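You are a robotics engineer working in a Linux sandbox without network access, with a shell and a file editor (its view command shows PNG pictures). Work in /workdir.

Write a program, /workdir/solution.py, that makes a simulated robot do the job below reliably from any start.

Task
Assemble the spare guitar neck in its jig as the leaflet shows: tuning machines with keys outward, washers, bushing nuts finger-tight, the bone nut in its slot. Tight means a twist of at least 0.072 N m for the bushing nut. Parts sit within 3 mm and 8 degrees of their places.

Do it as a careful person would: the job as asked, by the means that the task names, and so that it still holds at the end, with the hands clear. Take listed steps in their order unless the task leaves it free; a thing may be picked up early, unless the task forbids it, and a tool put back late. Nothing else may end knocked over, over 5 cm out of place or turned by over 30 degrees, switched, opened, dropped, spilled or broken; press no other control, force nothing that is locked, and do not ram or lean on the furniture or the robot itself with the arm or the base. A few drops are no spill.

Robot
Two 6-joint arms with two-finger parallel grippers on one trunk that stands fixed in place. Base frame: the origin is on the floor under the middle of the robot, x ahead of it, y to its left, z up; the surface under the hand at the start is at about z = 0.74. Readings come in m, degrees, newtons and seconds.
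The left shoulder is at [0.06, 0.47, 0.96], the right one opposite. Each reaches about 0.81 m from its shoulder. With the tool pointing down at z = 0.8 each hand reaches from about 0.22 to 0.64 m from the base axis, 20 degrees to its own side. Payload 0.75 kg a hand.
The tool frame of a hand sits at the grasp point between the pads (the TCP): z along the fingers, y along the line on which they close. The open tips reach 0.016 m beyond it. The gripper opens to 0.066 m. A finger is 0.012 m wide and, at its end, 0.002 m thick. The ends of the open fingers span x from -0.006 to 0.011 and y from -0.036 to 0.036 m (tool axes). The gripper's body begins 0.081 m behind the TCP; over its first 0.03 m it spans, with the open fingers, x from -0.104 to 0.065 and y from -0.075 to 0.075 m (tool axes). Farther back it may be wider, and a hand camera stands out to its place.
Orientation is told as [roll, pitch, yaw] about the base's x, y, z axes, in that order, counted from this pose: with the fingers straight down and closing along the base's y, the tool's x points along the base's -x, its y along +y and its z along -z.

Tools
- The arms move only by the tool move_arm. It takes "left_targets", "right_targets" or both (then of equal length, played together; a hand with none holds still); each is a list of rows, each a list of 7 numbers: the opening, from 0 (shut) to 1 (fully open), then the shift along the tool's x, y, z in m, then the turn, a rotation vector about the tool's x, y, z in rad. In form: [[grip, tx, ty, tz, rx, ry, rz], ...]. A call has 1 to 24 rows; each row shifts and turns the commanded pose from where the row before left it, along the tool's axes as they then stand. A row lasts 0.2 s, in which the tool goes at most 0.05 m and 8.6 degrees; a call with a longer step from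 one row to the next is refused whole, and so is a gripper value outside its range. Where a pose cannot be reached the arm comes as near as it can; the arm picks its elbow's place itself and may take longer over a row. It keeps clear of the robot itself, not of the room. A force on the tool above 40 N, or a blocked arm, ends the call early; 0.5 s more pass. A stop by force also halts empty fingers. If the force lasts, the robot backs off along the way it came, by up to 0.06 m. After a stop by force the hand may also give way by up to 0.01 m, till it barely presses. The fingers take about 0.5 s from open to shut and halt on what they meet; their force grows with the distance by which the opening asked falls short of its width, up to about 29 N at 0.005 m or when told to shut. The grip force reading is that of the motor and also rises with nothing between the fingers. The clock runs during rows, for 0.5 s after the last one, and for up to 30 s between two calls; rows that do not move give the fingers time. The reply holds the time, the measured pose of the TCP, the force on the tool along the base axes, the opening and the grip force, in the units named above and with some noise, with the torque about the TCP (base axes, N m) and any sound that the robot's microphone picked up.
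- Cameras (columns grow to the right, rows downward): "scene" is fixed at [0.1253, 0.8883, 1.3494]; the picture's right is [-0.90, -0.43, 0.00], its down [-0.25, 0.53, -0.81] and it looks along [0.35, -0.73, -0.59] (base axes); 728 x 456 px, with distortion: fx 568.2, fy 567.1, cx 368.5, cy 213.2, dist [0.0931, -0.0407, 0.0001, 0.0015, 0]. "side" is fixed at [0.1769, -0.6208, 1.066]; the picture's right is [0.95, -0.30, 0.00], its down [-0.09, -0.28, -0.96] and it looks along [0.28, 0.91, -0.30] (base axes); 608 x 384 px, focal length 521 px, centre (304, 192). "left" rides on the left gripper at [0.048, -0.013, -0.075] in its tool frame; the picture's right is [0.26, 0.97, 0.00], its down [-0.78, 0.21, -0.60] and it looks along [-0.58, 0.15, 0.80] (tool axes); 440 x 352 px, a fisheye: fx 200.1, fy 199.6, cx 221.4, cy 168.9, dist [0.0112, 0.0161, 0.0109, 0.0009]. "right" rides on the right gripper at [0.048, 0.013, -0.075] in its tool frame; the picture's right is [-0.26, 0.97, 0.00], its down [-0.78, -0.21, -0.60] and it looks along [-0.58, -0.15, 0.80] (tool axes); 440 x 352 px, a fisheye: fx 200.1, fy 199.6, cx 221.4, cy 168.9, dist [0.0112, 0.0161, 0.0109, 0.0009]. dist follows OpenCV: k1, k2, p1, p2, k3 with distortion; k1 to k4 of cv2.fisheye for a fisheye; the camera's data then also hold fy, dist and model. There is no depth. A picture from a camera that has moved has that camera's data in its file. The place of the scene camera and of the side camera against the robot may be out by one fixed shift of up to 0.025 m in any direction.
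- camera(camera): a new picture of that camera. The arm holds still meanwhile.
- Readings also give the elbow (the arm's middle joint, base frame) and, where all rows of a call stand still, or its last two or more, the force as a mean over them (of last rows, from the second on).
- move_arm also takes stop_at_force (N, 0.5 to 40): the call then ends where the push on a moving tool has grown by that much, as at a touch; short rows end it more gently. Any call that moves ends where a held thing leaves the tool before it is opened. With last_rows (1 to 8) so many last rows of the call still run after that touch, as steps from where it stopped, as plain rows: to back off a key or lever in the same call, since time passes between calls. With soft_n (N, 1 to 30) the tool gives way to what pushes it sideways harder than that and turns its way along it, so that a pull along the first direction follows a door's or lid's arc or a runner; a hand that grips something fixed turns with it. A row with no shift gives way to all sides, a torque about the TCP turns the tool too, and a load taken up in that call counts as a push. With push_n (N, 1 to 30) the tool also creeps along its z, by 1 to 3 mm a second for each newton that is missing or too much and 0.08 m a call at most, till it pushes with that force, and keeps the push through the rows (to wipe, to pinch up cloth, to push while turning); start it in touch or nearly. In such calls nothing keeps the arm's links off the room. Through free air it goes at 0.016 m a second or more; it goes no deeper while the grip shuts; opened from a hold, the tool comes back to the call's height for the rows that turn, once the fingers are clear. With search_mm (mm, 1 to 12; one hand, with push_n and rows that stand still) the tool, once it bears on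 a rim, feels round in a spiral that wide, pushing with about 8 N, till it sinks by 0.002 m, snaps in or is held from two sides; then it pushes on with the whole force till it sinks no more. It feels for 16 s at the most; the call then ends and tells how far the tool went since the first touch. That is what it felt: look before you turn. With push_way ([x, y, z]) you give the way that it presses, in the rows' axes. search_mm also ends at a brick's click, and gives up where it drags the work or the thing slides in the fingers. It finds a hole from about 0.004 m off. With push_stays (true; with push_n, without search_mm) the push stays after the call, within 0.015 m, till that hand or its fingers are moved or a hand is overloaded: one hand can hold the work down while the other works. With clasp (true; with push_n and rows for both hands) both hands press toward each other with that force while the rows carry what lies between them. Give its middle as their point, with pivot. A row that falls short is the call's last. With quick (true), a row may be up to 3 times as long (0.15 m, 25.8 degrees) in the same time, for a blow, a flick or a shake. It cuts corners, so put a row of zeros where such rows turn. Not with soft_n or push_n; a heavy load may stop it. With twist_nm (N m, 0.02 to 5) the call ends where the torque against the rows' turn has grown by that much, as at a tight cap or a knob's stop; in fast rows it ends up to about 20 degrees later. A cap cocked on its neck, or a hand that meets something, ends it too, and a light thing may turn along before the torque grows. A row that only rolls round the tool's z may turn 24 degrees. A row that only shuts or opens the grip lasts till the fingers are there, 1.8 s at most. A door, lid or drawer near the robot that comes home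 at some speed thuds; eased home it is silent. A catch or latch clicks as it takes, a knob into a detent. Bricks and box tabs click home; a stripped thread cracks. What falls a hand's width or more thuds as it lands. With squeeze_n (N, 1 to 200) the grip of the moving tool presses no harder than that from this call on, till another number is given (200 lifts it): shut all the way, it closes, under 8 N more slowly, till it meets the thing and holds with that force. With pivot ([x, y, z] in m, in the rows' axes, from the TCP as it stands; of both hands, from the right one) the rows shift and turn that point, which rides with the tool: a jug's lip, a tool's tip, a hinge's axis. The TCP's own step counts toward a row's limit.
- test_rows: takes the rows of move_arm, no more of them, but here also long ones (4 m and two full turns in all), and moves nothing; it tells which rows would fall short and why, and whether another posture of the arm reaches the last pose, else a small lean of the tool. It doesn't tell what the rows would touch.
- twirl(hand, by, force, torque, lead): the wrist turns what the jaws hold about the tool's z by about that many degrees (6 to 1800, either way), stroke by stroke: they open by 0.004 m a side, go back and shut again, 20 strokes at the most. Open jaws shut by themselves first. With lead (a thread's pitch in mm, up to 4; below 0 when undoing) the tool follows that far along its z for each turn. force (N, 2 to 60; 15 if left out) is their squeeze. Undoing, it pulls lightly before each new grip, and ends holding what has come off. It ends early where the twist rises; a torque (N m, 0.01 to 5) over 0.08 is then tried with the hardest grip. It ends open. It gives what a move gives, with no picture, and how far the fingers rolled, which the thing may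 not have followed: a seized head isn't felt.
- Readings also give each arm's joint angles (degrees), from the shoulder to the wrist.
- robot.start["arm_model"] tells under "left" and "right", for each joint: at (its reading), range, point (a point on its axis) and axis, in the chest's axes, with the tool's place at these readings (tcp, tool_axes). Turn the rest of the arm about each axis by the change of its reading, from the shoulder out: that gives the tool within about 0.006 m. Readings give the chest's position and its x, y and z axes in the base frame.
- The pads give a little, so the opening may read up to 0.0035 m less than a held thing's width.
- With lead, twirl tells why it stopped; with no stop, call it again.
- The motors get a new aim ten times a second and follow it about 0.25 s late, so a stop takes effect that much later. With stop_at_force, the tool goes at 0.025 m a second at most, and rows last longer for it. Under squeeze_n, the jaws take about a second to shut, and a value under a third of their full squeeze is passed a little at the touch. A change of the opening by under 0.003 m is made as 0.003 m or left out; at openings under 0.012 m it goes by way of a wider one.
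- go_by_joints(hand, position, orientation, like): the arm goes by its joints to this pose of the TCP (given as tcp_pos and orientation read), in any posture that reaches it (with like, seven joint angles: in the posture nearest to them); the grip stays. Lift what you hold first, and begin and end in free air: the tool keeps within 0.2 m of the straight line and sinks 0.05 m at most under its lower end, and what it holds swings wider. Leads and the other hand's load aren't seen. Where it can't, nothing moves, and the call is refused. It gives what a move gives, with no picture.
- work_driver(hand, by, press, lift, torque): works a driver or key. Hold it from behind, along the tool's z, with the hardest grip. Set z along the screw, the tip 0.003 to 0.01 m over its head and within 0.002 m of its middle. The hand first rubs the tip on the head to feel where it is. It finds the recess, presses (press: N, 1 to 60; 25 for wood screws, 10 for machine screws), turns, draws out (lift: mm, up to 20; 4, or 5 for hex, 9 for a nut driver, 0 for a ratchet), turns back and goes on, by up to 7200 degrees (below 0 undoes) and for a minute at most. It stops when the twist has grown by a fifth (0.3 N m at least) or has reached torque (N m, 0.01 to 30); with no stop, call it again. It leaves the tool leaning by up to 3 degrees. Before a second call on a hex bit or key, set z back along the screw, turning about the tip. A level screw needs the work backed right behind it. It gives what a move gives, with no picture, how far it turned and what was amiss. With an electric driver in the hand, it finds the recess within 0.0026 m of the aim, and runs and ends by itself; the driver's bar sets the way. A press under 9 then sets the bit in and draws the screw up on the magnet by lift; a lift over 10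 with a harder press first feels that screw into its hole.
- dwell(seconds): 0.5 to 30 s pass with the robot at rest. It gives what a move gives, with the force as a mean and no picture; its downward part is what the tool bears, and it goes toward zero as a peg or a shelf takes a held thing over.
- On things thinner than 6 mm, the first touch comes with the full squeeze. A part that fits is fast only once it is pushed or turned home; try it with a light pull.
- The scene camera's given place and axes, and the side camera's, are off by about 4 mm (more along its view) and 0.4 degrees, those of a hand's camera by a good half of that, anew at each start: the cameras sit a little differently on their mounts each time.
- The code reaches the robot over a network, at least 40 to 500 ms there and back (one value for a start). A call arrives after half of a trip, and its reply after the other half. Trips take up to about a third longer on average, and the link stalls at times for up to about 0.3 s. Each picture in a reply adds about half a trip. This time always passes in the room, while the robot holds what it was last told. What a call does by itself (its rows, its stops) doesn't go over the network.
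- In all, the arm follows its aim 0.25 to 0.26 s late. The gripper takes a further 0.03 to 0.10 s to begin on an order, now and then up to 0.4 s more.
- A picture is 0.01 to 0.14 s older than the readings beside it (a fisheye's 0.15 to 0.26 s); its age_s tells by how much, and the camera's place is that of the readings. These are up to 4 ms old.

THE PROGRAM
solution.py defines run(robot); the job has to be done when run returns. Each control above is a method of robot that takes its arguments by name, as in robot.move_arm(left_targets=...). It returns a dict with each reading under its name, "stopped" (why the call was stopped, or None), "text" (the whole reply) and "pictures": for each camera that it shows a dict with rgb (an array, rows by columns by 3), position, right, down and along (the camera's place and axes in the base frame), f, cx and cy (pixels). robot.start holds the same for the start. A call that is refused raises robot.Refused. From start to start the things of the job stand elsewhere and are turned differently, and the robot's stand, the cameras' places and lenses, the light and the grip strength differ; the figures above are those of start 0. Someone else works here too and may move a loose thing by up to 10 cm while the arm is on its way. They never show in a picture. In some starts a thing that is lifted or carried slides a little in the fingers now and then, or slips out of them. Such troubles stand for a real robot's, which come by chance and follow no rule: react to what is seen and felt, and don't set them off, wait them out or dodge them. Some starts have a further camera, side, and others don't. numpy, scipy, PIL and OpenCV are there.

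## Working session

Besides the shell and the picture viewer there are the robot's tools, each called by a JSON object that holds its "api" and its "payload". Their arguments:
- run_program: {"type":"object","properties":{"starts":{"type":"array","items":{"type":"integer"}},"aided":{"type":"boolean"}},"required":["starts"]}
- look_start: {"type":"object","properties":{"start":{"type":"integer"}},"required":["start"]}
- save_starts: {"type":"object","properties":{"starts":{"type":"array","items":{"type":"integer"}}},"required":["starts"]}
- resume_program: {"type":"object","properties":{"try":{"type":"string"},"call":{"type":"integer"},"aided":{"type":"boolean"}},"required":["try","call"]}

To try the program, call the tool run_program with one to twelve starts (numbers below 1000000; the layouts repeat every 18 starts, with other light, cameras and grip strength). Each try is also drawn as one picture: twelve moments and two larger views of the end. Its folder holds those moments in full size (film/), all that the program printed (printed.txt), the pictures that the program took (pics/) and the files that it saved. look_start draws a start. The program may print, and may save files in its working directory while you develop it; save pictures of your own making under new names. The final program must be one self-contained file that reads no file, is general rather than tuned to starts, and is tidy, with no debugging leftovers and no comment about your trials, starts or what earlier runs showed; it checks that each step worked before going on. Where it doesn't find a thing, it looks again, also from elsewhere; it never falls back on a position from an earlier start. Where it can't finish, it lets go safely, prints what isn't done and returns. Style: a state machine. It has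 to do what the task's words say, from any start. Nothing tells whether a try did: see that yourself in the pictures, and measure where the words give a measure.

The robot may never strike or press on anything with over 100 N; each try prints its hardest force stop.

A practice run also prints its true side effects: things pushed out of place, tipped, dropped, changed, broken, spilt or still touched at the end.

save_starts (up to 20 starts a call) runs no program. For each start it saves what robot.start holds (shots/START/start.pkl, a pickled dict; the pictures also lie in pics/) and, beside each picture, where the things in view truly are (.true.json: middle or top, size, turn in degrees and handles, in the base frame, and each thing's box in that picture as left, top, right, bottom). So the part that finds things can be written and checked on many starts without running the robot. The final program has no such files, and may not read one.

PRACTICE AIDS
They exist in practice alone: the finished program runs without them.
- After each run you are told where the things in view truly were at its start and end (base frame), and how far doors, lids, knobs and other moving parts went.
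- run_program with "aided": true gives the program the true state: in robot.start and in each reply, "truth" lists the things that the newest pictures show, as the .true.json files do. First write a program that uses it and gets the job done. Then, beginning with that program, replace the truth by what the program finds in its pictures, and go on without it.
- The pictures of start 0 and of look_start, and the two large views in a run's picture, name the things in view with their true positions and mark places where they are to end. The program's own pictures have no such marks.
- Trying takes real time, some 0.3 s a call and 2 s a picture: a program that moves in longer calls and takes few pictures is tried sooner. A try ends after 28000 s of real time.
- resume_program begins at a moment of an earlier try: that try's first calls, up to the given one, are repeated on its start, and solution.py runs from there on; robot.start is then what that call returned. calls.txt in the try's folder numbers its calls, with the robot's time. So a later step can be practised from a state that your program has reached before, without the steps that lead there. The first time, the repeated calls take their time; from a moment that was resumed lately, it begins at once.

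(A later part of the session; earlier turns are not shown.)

```bash
cd /workdir && ls && wc -l src/*.py
```

```text
build.py
dev
exp
pics
runs
shots
solution.py
src
start0
tmp
   224 src/a_geometry.py
   292 src/b_kit.py
   292 src/c_hand.py
   318 src/d_arm.py
   301 src/e_parts.py
   293 src/f_shop.py
   256 src/g_skills.py
   151 src/h_neck.py
   174 src/i_fasten.py
    65 src/j_bone.py
   136 src/k_survey.py
    83 src/l_finder.py
   129 src/m_job.py
  2714 total
```

```bash
cd /workdir && cat src/a_geometry.py src/b_kit.py src/c_hand.py
```

```text
"""Assemble the spare guitar neck in its jig.

Lengths are in millimetres and poses are 4 x 4 matrices. The world frame is the jig's: its origin lies on the
table under the middle of the pocket plate, y points to the heel's cradle and z up.
"""
import copy
import functools
import itertools

import cv2
import numpy as np
from scipy.optimize import linear_sum_assignment
from scipy.spatial.transform import Rotation

X, Y, Z = np.eye(3)


class Trouble(Exception):
    """A step did not work out; it may be tried again."""


class Stopped(Trouble):
    """The robot ended a move early."""


class Missing(Trouble):
    """No part of the kind that comes next is known."""


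# ---------------------------------------------------------------- poses

def shift(x=0.0, y=0.0, z=0.0):
    pose = np.eye(4)
    pose[:3, 3] = x, y, z
    return pose


def turn(axis, degrees):
    pose = np.eye(4)
    pose[:3, :3] = cv2.Rodrigues(np.radians(degrees) * np.asarray(axis, float))[0]
    return pose


def inverse(pose):
    result = np.eye(4)
    result[:3, :3] = pose[:3, :3].T
    result[:3, 3] = -pose[:3, 3] @ pose[:3, :3]
    return result


def carry(pose, points):
    return np.asarray(points, float) @ pose[:3, :3].T + pose[:3, 3]


def nudge(pose, step):
    """Shift a pose and turn it about its own origin; the six numbers are along the outer axes."""
    result = pose.copy()
    result[:3, :3] = cv2.Rodrigues(np.asarray(step[3:], float))[0] @ pose[:3, :3]
    result[:3, 3] += step[:3]
    return result


def step_between(start, end):
    """The step with which nudge takes start to end."""
    return np.r_[end[:3, 3] - start[:3, 3], Rotation.from_matrix(end[:3, :3] @ start[:3, :3].T).as_rotvec()]


def heading(pose):
    return np.degrees(np.arctan2(pose[1, 0], pose[0, 0]))


def tilt_of(pose):
    return np.degrees(np.arccos(np.clip(pose[2, 2], -1, 1)))


def wrap(degrees, period=360.0):
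    return (degrees + period / 2) % period - period / 2


def upright(x, y, z, yaw=0.0):
    return shift(x, y, z) @ turn(Z, yaw)


def pointing(yaw, lean):
    """A tool that points down and, by lean degrees, toward yaw. The fingers close across that way."""
    return turn(Z, yaw) @ turn(Y, 180 - lean)


def norm(vectors):
    return np.sqrt(np.einsum('...i,...i', vectors, vectors))


# ---------------------------------------------------------------- pictures

def sample(image, pixels, interpolation):
    flat = np.asarray(pixels, np.float32).reshape(-1, 2)
    padded = np.resize(flat, (-(-len(flat) // 512), 512, 2))
    values = cv2.remap(image, padded, None, interpolation, borderMode=cv2.BORDER_REPLICATE)
    return values.reshape(-1, 3)[:len(flat)].reshape(np.shape(pixels)[:-1] + (3,))


class Picture:
    """One picture with its lens and the pose of its camera."""

    def __init__(self, data):
        self.image = np.asarray(data['rgb'], np.float32)
        self.focal = np.array([data['f'], data.get('fy', data['f'])])
        self.centre = np.array([data['cx'], data['cy']]) - 0.5
        self.fisheye = data.get('model') == 'fisheye'
        self.distortion = [float(term) for term in data.get('dist', [0] * 5)]
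        self.pose = shift(*1000 * np.array(data['position']))
        self.pose[:3, :3] = Rotation.from_matrix(np.array([data['right'], data['down'], data['along']]).T).as_matrix()
        rows, columns = np.indices(self.image.shape[:2])
        self.clear = np.hypot(columns - self.centre[0], rows - self.centre[1]) < (
            1.11 * self.focal[0] if self.fisheye else np.inf)
        self.gain = self._gain()

    @property
    def eye(self):
        return self.pose[:3, 3]

    def _gain(self):
        """Logarithm of the exposure and colour cast, read off the pale table."""
        pixels = self.image[::3, ::3].reshape(-1, 3)
        logs = np.log(pixels + 8)
        warmth, light = logs[:, 0] - logs[:, 2], logs.mean(1)
        pale = (light > np.percentile(light, 60)) & (warmth > -0.1) & (warmth < 0.42) & (pixels.max(1) < 250)
        if pale.sum() < 100:
            return np.zeros(3)
        pale &= (warmth >= np.percentile(warmth[pale], 30)) & (light >= np.percentile(light[pale], 30))
        return np.median(logs[pale], 0) - COLOURS['table']

    def _bend(self, angle):
        k, square = self.distortion, angle * angle
        return 1 + square * (k[0] + square * (k[1] + square * (k[2] + square * k[3])))

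    def _pixels(self, x, y, z):
        if self.fisheye:
            radius = np.sqrt(x * x + y * y) + 1e-9
            angle = np.arctan2(radius, z)
            scale = angle * self._bend(angle) / radius
        else:
            x, y = (np.clip(value / np.maximum(z, 1e-6), -1, 1) for value in (x, y))
            scale = 1 + (x * x + y * y) * (self.distortion[0] + (x * x + y * y) * self.distortion[1])
        return np.stack([value * scale * float(focal) + float(centre)
                         for value, focal, centre in zip((x, y), self.focal, self.centre)], -1)

    def project(self, points, pose=None):
        return self._pixels(*np.moveaxis(carry(inverse(self.pose if pose is None else pose), points), -1, 0))

    def project_all(self, poses, points):
        """Pixels of a thing's points for each of many poses."""
        rows = np.float32(inverse(self.pose)[:3] @ poses).transpose(1, 0, 2)
        return self._pixels(*(rows[..., :3] @ np.float32(points.T) + rows[..., 3:]))

    def rays(self, pixels):
        """Directions of sight through pixels of a hand's camera."""
        flat = (np.asarray(pixels, float) - self.centre) / self.focal
        radius = norm(flat) + 1e-9
        angle = radius
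        for _ in range(5):
            angle = radius / self._bend(np.minimum(angle, 1.5))
        local = np.concatenate([flat * (np.sin(angle) / radius)[..., None], np.cos(angle)[..., None]], -1)
        return local @ self.pose[:3, :3].T

    def on_level(self, pixels, height):
        rays = self.rays(pixels)
        return self.eye + rays * ((height - self.eye[2]) / rays[..., 2:])

    def read(self, pixels):
        """Colours at pixels, in an array of their shape."""
        return np.maximum(sample(self.image, pixels, cv2.INTER_CUBIC), 0)

    @functools.lru_cache(6)
    def _tensor(self):
        logs = cv2.GaussianBlur(np.log(self.image + 30), (0, 0), 0.6)
        logs = cv2.resize(logs, None, fx=2, fy=2, interpolation=cv2.INTER_CUBIC)
        right, down = (cv2.Sobel(logs, -1, *order, scale=0.25) for order in ((1, 0), (0, 1)))
        return np.stack([(right * right).mean(2), (right * down).mean(2), (down * down).mean(2)], -1)

    def clutter(self):
        """How strongly edges run in all directions near each pixel, as they do on a small part."""
        tensor = cv2.GaussianBlur(cv2.resize(self._tensor(), None, fx=0.5, fy=0.5, interpolation=cv2.INTER_AREA), (0, 0), 3)
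        right, both, down = tensor.transpose(2, 0, 1)
        return np.sqrt(np.maximum((right + down) / 2 - np.hypot((right - down) / 2, both), 0))

    def view_of(self, points):
        """How well the picture shows these points: the nearer and the steeper, the better."""
        rays = self.eye - points
        return self.shows(self.project(points)) * (rays[..., 2] / norm(rays)) ** 6 * (200 / norm(rays)) ** 2

    def edges(self, pixels):
        """Products of the slopes of brightness at pixels: right by right, right by down and down by down."""
        return sample(self._tensor(), 2 * pixels + 0.5, cv2.INTER_LINEAR)

    def balance(self, colours):
        """Logarithms of colours, freed from exposure and cast."""
        return np.log(colours + 8) - self.gain

    def shows(self, pixels, border=3):
        height, width = self.clear.shape
        columns, rows = np.rint(pixels[..., 0]).astype(int), np.rint(pixels[..., 1]).astype(int)
        inside = (columns >= border) & (columns < width - border) & (rows >= border) & (rows < height - border)
        return inside & self.clear[np.clip(rows, 0, height - 1), np.clip(columns, 0, width - 1)]

    def gradient(self, points, normals, pose=None):
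        """How far the image of each point goes along its normal for a step of one mm along x, y and z."""
        pixels = self.project(points, pose)
        return np.stack([((self.project(points + 0.01 * axis, pose) - pixels) * normals).sum(-1) * 100
                         for axis in (X, Y, Z)], -1)


def colour_distance(logs, expected):
    """Squared distance of balanced colours, which forgives shade more than hue."""
    difference = logs - expected
    shade = difference.mean(-1)
    return ((difference - shade[..., None]) ** 2).sum(-1) / 0.16 ** 2 + (shade / 0.55) ** 2


def summit(values, index):
    """Where, between the samples, the peak near index lies in each row of values."""
    rows = np.arange(len(index))
    before, peak, after = values[rows, index - 1], values[rows, index], values[rows, index + 1]
    return index + np.clip(0.5 * (before - after) / np.minimum(before - 2 * peak + after, -1e-6), -1, 1)


# ---------------------------------------------------------------- the kit's shapes

COLOURS = {name: np.log(np.array(rgb) + 8.0) for name, rgb in dict(
    table=(215, 205, 180), jig=(135, 90, 60), board=(180, 120, 65), plate=(58, 84, 138), maple=(238, 192, 118),
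    rosewood=(78, 52, 46), felt=(36, 92, 52), plank=(125, 85, 45)).items()}

POSTS = [(x, y) for x in (23.0, -23.0) for y in (40.0, 0.0, -40.0)]
PLATE_TOP, POCKET_FLOOR, POCKET_HALF = 22.0, 19.4, 10.3
BOARD_TOP, PEG_SHOULDER, PEDESTAL = 7.7, 16.0, 15.3
REST_TOP = 22.0
HEAD_THICKNESS = 12.8
NECK_SEATED = shift(z=31.0)
SLOT, SLOT_FLOOR, LIP_TOP, FRETBOARD_TOP = (95.0, 100.3), 18.0, 21.2, 23.5


def pocket_pose(post):
    return upright(*post, POCKET_FLOOR, 0 if post[0] > 0 else 180)


def rectangle(x0, x1, y0, y1):
    return np.array([[x0, y0], [x1, y0], [x1, y1], [x0, y1]], float)


def circle(radius, count=12):
    angles = np.arange(count) * 2 * np.pi / count
    return radius * np.c_[np.cos(angles), np.sin(angles)]


class Prism:
    """An upright convex prism; a pit is one that is cut into the top of its host."""

    def __init__(self, outline, bottom, top, material=None, edges='', host=None):
        self.outline, self.bottom, self.top = np.asarray(outline, float), bottom, top
        self.material, self.host = material, host
        sides = np.roll(self.outline, -1, 0) - self.outline
        walls = np.c_[sides[:, 1], -sides[:, 0], np.zeros(len(sides))] / norm(sides)[:, None]
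        self.normals = np.r_[[Z, -Z], walls]
        self.levels = np.r_[top, -bottom, (walls[:, :2] * self.outline).sum(1)]
        self.upper, self.lower = (np.c_[self.outline, np.full(len(sides), level)] for level in (top, bottom))
        pairs = {'t': (self.upper, np.roll(self.upper, -1, 0)), 'b': (self.lower, np.roll(self.lower, -1, 0)),
                 'v': (self.lower, self.upper)}
        self.edges = [edge for kind in edges for edge in zip(*pairs[kind])]

    def crossing(self, eye, rays):
        """Distances at which each ray (a column) enters behind each face (a row), and those at which it leaves."""
        slope = self.normals @ rays.T + 1e-12
        distance = (self.levels - self.normals @ eye)[:, None] / slope
        return np.where(slope < 0, distance, -np.inf), np.where(slope >= 0, distance, np.inf)

    def distance(self, points):
        """How far these points lie outside, taken face by face."""
        return (self.normals @ points.T - self.levels[:, None]).max(0)


class Body:
    """A rigid thing made of prisms, with points strewn along the edges by which it is tracked.

    Its details are not tracked: they are obstacles and, if their material is named, surfaces that parts may lie on.
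    """

    def __init__(self, prisms, details=(), screws=()):
        self.prisms, self.screws, self.pose = prisms, screws, np.eye(4)
        self.solids = [prism for prism in prisms if prism.host is None] + list(details)
        self.corners = np.concatenate([np.r_[prism.lower, prism.upper] for prism in self.solids])
        self.lows = np.array([prism.lower.min(0) for prism in self.solids])
        self.highs = np.array([prism.upper.max(0) for prism in self.solids])
        self.radius = norm(self.corners).max()
        points, ways = [np.zeros((0, 3))], [np.zeros((0, 3))]
        for start, end in (edge for prism in prisms for edge in prism.edges):
            count = int(np.ceil(norm(end - start)))
            points.append(start + (end - start) * (np.arange(count)[:, None] + 0.5) / count)
            ways.append(np.tile((end - start) / count, (count, 1)))
        self.points, self.ways = np.concatenate(points), np.concatenate(ways)


def make_jig():
    plate = Prism(rectangle(-40, 40, -62, 62), 10, PLATE_TOP, 'plate', 'tbv')
    pocket = rectangle(-POCKET_HALF, POCKET_HALF, -POCKET_HALF, POCKET_HALF)
    return Body([Prism(rectangle(-42, 42, -79.8, 582.2), 0, 10, 'jig', 'tbv'), plate,
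                 Prism(rectangle(-40, 40, 511, 560.5), 10, 29.4, 'felt', 'tbv'),
                 Prism(rectangle(-40, -32.7, 511, 560.5), 29.4, 42.6, 'jig', 'tbv'),
                 Prism(rectangle(32.7, 40, 511, 560.5), 29.4, 42.6, 'jig', 'tbv')]
                + [Prism(pocket + post, POCKET_FLOOR, PLATE_TOP, 'plate', 'tb', plate) for post in POSTS],
                [Prism(rectangle(-41, 41, -79, 581), 10, 12, 'jig'), Prism(rectangle(-39, 39, 512, 560), 29, 31, 'felt')],
                [(x, y) for x in (-33, 33) for y in (90.2, 430.5)])


def make_board():
    """The parts board with its brass pins, its stepped pegs and the bone nut's pedestal."""
    rows = np.arange(-75, 106, 36)
    return Body([Prism(rectangle(-40, 40, -145, 145), 0, BOARD_TOP, 'board', 'tbv')],
                [Prism(circle(radius, 8) + (x, y), BOARD_TOP, top) for y in rows
                 for x, radius, top in ((-20, 2.3, 16), (20, 5.5, PEG_SHOULDER), (20, 3.3, 21))]
                + [Prism(rectangle(-9, 9, -118, -108), BOARD_TOP, 15)], [(0, -138.2), (0, 138.2)])


def make_neck():
    """The neck's origin lies under the headstock, in the middle of its six holes."""
    half = [(25.5, -83.4), (38.2, -66.2), (38.8, -15), (37.3, 57.8), (21.8, 89.8)]
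    head = Prism([(0, -90.2)] + half + [(-x, y) for x, y in half[::-1]], 0, HEAD_THICKNESS, 'maple', 'tb')
    fretboard = [(21, SLOT[1]), (27.7, 570.7), (-27.7, 570.7), (-21, SLOT[1])]
    shaft = [(21, 89.8)] + fretboard[1:3] + [(-21, 89.8)]
    return Body([head, Prism(fretboard, SLOT_FLOOR, FRETBOARD_TOP, 'rosewood', 't'), Prism(shaft, 6, SLOT_FLOOR, 'maple'),
                 Prism(rectangle(-21, 21, 91.5, SLOT[0]), SLOT_FLOOR, LIP_TOP, 'rosewood')])


def make_rest():
    return Body([Prism(rectangle(-33, 33, 60, 87), 0, REST_TOP, 'felt'),
                 Prism(rectangle(-33, 33, 510, 540), 0, REST_TOP, 'felt'),
                 Prism(rectangle(-21, 21, 85, 515), 0, 6, 'plank')])


def clearance(points, room, bodies, floor=-np.inf):
    """How much more room than they need the points have, up to 10 mm, from what of the bodies rises above a floor."""
    least, middle, margin = 10.0, points.mean(0), 10 + np.max(room)
< truncated lines 342-531 >
    return np.array([60.0, -470.0 * SIDES[side], 960.0])


def links(side, joints):
    """Poses of the six links in the base frame, each with its origin on its joint's axis."""
    angles = np.degrees(joints)
    frames = [shift(*shoulder(side)) @ turn(Z, angles[0])]
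    for offset, axis, angle in zip((0 * Z, UPPER_ARM, FOREARM * Z, 0 * Z, 0 * Z), (Y, Y, Z, Y, Z), angles[1:]):
        frames.append(frames[-1] @ shift(*offset) @ turn(axis, angle))
    return frames


def forward(side, joints):
    return links(side, joints)[-1] @ shift(z=HAND_LENGTH)


def backward(side, pose):
    """Joint angles for a tool pose in the base frame, with the arm stretched out where it is too far."""
    wrist = pose[:3, 3] - HAND_LENGTH * pose[:3, 2] - shoulder(side)
    upper, crook = norm(UPPER_ARM), np.arctan2(UPPER_ARM[0], UPPER_ARM[2])
    bend = np.arccos(np.clip((wrist @ wrist - upper ** 2 - FOREARM ** 2) / (2 * upper * FOREARM), -1, 1))
    swing = np.arctan2(wrist[1], wrist[0])
    lift = np.arctan2(norm(wrist[:2]), wrist[2]) - np.arctan2(FOREARM * np.sin(bend), upper + FOREARM * np.cos(bend))
    rest = (turn(Z, np.degrees(swing)) @ turn(Y, np.degrees(lift + bend)))[:3, :3].T @ pose[:3, :3]
    return np.array([swing, lift - crook, bend + crook, np.arctan2(rest[1, 2], rest[0, 2]),
                     np.arccos(np.clip(rest[2, 2], -1, 1)), np.arctan2(rest[2, 1], -rest[2, 0])])


def weight_torques(side, joints, load):
    """What the arm's own weight and a load in kg put on each joint, in N m."""
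    frames = links(side, joints)
    masses = [(1, 0.8, 0.65 * UPPER_ARM), (2, 0.75, 0.55 * FOREARM * Z), (5, 0.9, np.array([-10.0, 0, 80])),
              (5, load, HAND_LENGTH * Z)]
    torques = np.zeros(6)
    for link, mass, centre in masses:
        place = carry(frames[link], centre)
        for joint in range(1, link + 1):
            lever, axis = place - frames[joint][:3, 3], frames[joint][:3, 2 if joint in (3, 5) else 1]
            torques[joint] += 9.81e-3 * mass * (lever[0] * axis[1] - lever[1] * axis[0])
    return torques


def finger_point(sign, opening, depth, front, outer):
    """A point on one of a finger's four long edges, depth behind its tip, in tool axes."""
    depth = np.asarray(depth, float)
    x = TIP_X[1] + 0.197 * depth if front else TIP_X[0] - 0.36 * depth
    y = opening / 2 + (2 + 0.44 * depth if outer else 0.1 * depth)
    return np.stack([x, sign * y, TIP_Z - depth], -1)


def finger_outline(opening):
    """Points along the fingers' outline as the hand's own camera sees it, and directions that keep the finger on the right."""
    points, ways = [], []
    share = np.linspace(0.12, 0.88, 12)[:, None]
    for sign in (-1, 1):
        for start, end in ((finger_point(sign, opening, 0, True, False), finger_point(sign, opening, 0, False, False)),
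                           finger_point(sign, opening, (0, 45), False, False),
                           finger_point(sign, opening, (22, 0), True, True)):
            points.append(start + (end - start) * share)
            ways.append(np.tile(sign * (start - end) / norm(end - start), (len(share), 1)))
    return np.concatenate(points), np.concatenate(ways)


def hide_fingers(picture, tool, opening):
    """Mark the part of a hand's picture that its own fingers cover."""
    covered = np.zeros(picture.clear.shape, np.uint8)
    for sign in (-1, 1):
        wedge = np.concatenate([finger_point(sign, opening, np.linspace(0, 100, 12), front, outer)
                                for front in (True, False) for outer in (True, False)])
        knuckle = [(x, sign * (opening / 2 + y), z) for x, z in ((20, -32), (24, -40), (24, -90)) for y in (4, 18, 30)]
        for points in (wedge[wedge[:, 2] > -35], wedge[wedge[:, 2] < -25], knuckle):
            pixels = np.rint(picture.project(carry(tool, points))).astype(np.int32)
            cv2.fillConvexPoly(covered, cv2.convexHull(pixels), 1)
    picture.clear &= cv2.dilate(covered, np.ones((5, 5))) == 0


@functools.lru_cache(64)
def hand_points(side, opening):
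    """Points on the outside of the hand, in tool axes, and the room that each needs."""
    depths = np.r_[0:16:2, 16:100:5]
    points = [finger_point(sign, opening, depths, front, outer) * share
              + finger_point(sign, opening, depths, not front, outer) * (1 - share)
              for sign in (-1, 1) for outer in (True, False) for front, share in ((True, 1), (True, 0.5), (False, 1))]
    lens = 13 * SIDES[side]
    for x, y, z in (((20, 30), (-opening / 2 - 32, opening / 2 + 32), (-60, -30)), ((-25, 25), (-75, 75), (-125, -81)),
                    ((-104, -55), (-24, 24), (-125, -81)), ((33, 65), (lens - 17, lens + 17), (-105, -70))):
        ticks = [np.linspace(low, high, int((high - low) / 9) + 2) for low, high in (x, y, z)]
        box = np.stack(np.meshgrid(*ticks), -1).reshape(-1, 3)
        points.append(box[((box == box.min(0)) | (box == box.max(0))).any(1)])
    points = np.concatenate(points)
    return points, np.clip((TIP_Z - points[:, 2]) / 12, 0, 6)


# ---------------------------------------------------------------- where the hands truly are

class Calibration:
    """Kalman filter for the errors of both arms and for the poses of the things that are tracked.

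    Each arm has offsets and sag at its joints, a shifted base, a shifted camera and a small local error, which
    fades as the arm goes away from where it last took a picture.
    """

    OFFSET, SAG, BASE, MOUNT, LOCAL = (slice(6 * index, 6 * index + 6) for index in range(5))
    SPREAD = np.r_[np.radians([0.4, 0.7, 0.7, 1.2, 2.5, 3.5]), np.radians([1e-3, 0.05, 0.1, 0.5, 0.5, 0.5]),
                   6, 3, 3, np.radians([0.3, 0.3, 0.3]), 2.5, 2.5, 2.5, np.radians([0.25, 0.25, 0.25]),
                   0.35, 0.35, 0.35, np.radians([0.09, 0.09, 0.09])]

    def __init__(self, start, bodies):
        self.bodies, self.base = bodies, shift(z=-TABLE_HEIGHT)
        self.errors = {side: np.zeros(30) for side in SIDES}
        self.rows = {'left': slice(0, 30), 'right': slice(30, 60)}
        self.last_look = {side: np.zeros(6) for side in SIDES}
        self.loads = {side: 0.0 for side in SIDES}
        self.mounts = {side: inverse(read_pose(start, side)) @ Picture(start['pictures'][side]).pose for side in SIDES}
        self.covariance = np.diag(np.r_[self.SPREAD, self.SPREAD, np.zeros(6 * len(bodies))] ** 2)

    def set_origin(self, origin):
        """Make a pose that is roughly known in the base frame the origin of the world."""
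        self.base = inverse(origin)
        for axis, spread in ((0, 30), (1, 30), (2, 5), (5, np.radians(5))):
            common = np.zeros(len(self.covariance))
            for side in SIDES:
                step = spread * np.eye(6)[axis]
                common[self.rows[side]][self.BASE] = step + np.r_[np.cross(step[3:], self._root(side)[:3, 3]), 0, 0, 0]
            self.covariance += np.outer(common, common)

    def loosen(self, body, spread):
        """Forget what was learnt of a body's pose; it is now known to this spread in mm and degrees."""
        rows = 60 + 6 * self.bodies.index(body) + np.arange(6)
        self.covariance[rows], self.covariance[:, rows] = 0, 0
        self.covariance[rows, rows] = np.r_[spread[:3], np.radians(spread[3:])] ** 2

    def shoulder(self, side):
        return self._root(side)[:3, 3] + self.errors[side][self.BASE][:3]

    def _root(self, side):
        return self.base @ shift(*shoulder(side))

    def _stand(self, side, errors):
        return nudge(self._root(side), errors[self.BASE]) @ shift(*-shoulder(side))

    def to_base(self, side):
        return inverse(self._stand(side, self.errors[side]))

    def torques(self, side, joints):
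        return weight_torques(side, joints, self.loads[side])

    def _fading(self, side, joints):
        return np.exp(-norm(joints - self.last_look[side]) / 0.6)

    def tool(self, side, joints, errors=None, torques=None):
        """True pose of the tool when the joints read thus."""
        errors = self.errors[side] if errors is None else errors
        torques = self.torques(side, joints) if torques is None else torques
        true_joints = joints + errors[self.OFFSET] + errors[self.SAG] * torques
        return nudge(self._stand(side, errors) @ forward(side, true_joints),
                     errors[self.LOCAL] * self._fading(side, joints))

    def joints(self, side, pose, exact=True):
        """What the joints read when the tool truly has this pose."""
        errors, to_base = self.errors[side], self.to_base(side)
        joints = backward(side, to_base @ pose) - errors[self.OFFSET]
        if exact:
            sag = errors[self.SAG] * self.torques(side, joints)
            local = errors[self.LOCAL] * self._fading(side, joints - sag)
            joints = backward(side, to_base @ nudge(pose, -local)) - errors[self.OFFSET] - sag
        return joints

    def mount(self, side, errors=None):
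        return nudge(self.mounts[side], (self.errors[side] if errors is None else errors)[self.MOUNT])

    def camera(self, side, joints, errors=None, torques=None):
        return self.tool(side, joints, errors, torques) @ self.mount(side, errors)

    def _camera_jacobian(self, side, joints):
        torques = self.torques(side, joints)
        now = self.camera(side, joints, None, torques)
        jacobian = np.zeros((6, len(self.covariance)))
        for index, step in enumerate(np.diag(1e-3 * self.SPREAD)):
            moved = self.camera(side, joints, self.errors[side] + step, torques)
            jacobian[:, self.rows[side].start + index] = step_between(now, moved) / step[index]
        return jacobian

    def _correct(self, change):
        for side in SIDES:
            self.errors[side] = self.errors[side] + change[self.rows[side]]

    def _sharpen(self, jacobian, information):
        across = self.covariance @ jacobian.T
        gain = np.linalg.solve(np.eye(len(jacobian)) + information @ jacobian @ across, information)
        self.covariance = self.covariance - across @ gain @ across.T
        self.covariance = (self.covariance + self.covariance.T) / 2

    def _arrive(self, side, joints):
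        """Let the local error fade on the way to a new picture."""
        rows = np.arange(len(self.covariance))[self.rows[side]][self.LOCAL]
        fading = 0.97 * self._fading(side, joints)
        self.errors[side][self.LOCAL] *= fading
        self.covariance[rows] *= fading
        self.covariance[:, rows] *= fading
        self.covariance[rows, rows] += (1 - fading ** 2) * self.SPREAD[self.LOCAL] ** 2
        self.last_look[side] = joints

    def absorb_points(self, picture, points, pixels, spread):
        """Learn from points of the world that a hand's picture shows at these pixels."""
        side, joints = picture.side, picture.joints
        self._arrive(side, joints)
        camera = self._camera_jacobian(side, joints)
        picture.pose = self.camera(side, joints)
        slopes = np.concatenate([picture.gradient(points, axis) for axis in np.eye(2)])
        levers = np.tile(points - picture.eye, (2, 1))
        jacobian = -np.c_[slopes, np.cross(levers, slopes)] @ camera
        self._sharpen(jacobian, np.eye(len(jacobian)) / spread ** 2)
        self._correct(self.covariance @ jacobian.T @ (pixels - picture.project(points)).T.ravel() / spread ** 2)
        picture.pose = self.camera(side, joints)

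    def absorb_edges(self, picture, bodies):
        """Learn from the edges of these bodies in a hand's picture. Returns how many fit and were due, by body."""
        side, joints = picture.side, picture.joints
        self._arrive(side, joints)
        identity = np.eye(len(self.covariance))
        jacobian = np.concatenate([self._camera_jacobian(side, joints)]
                                  + [identity[60 + 6 * self.bodies.index(body):][:6] for body in bodies])
        covariance = jacobian @ self.covariance @ jacobian.T + 1e-12 * np.eye(len(jacobian))
        picture.pose, starts = self.camera(side, joints), [body.pose for body in bodies]
        steps, information, fits = align(picture, bodies, covariance)
        fitting, due = np.sum(fits, 0)
        if fitting < max(25, 0.35 * due):
            for body, start in zip(bodies, starts):
                body.pose = start
            picture.pose = self.camera(side, joints)
            return {}
        gain = self.covariance @ jacobian.T @ np.linalg.inv(covariance)
        self._correct(gain @ steps)
        for _ in range(2):
            self._correct(gain[:, :6] @ step_between(self.camera(side, joints), picture.pose))
        self._sharpen(jacobian, information / 4)
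        return dict(zip(bodies, fits))

    def absorb_fingers(self, side, views):
        """Learn how the camera sits against the fingers from pictures of them."""
        mount, prior = self.mount(side), np.diag(self.SPREAD[self.MOUNT] ** -2.0)
        steps = np.zeros(6)
        for reach in (12, 8, 5, 3, 2, 2):
            pose, rows, found = nudge(mount, steps), [], []
            for picture in views:
                points, ways = finger_outline(picture.opening)
                pixels = picture.project(points, pose)
                along = picture.project(points + 0.1 * ways, pose) - pixels
                normals = along[:, ::-1] * [-1, 1] / norm(along)[:, None]
                across = np.arange(-reach - 1, reach + 1.01, 0.25)
                light = picture.read(pixels[:, None] + across[:, None] * normals[:, None]).mean(2)
                slope = (light[:, :-6] - light[:, 6:]) * (light[:, 6:] < 110)
                best = slope[:, 1:-1].argmax(1) + 1
                sharp = slope.max(1) > 30
                gradient = picture.gradient(points, normals, pose)
                rows.append(-np.c_[gradient, np.cross(points - pose[:3, 3], gradient)][sharp])
                found.append((across[3] + 0.25 * summit(slope, best))[sharp])
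            rows, found, change = np.concatenate(rows), np.concatenate(found), np.zeros(6)
            for scale in np.geomspace(reach, reach / 5, 6):
                weights = 1 / (1 + ((found - rows @ change) / scale) ** 2) ** 2 / scale ** 2
                information = rows.T @ (rows * weights[:, None])
                change = np.linalg.solve(information + prior, rows.T @ (weights * found) - prior @ steps)
            steps = steps + change
        if (np.abs(found - rows @ change) < 0.5).sum() < 25 * len(views):
            return False
        jacobian = np.eye(len(self.covariance))[self.rows[side]][self.MOUNT]
        across = self.covariance @ jacobian.T
        self._correct(across @ np.linalg.solve(jacobian @ across, steps))
        self._sharpen(jacobian, information / (2 * len(views)))
        return True


def read_pose(reply, side):
    pose = shift(*1000 * np.array(reply[side + '_tcp_pos']))
    pose[:3, :3] = Rotation.from_euler('xyz', reply[side + '_orientation'], degrees=True).as_matrix() @ DOWN[:3, :3]
    return pose
```

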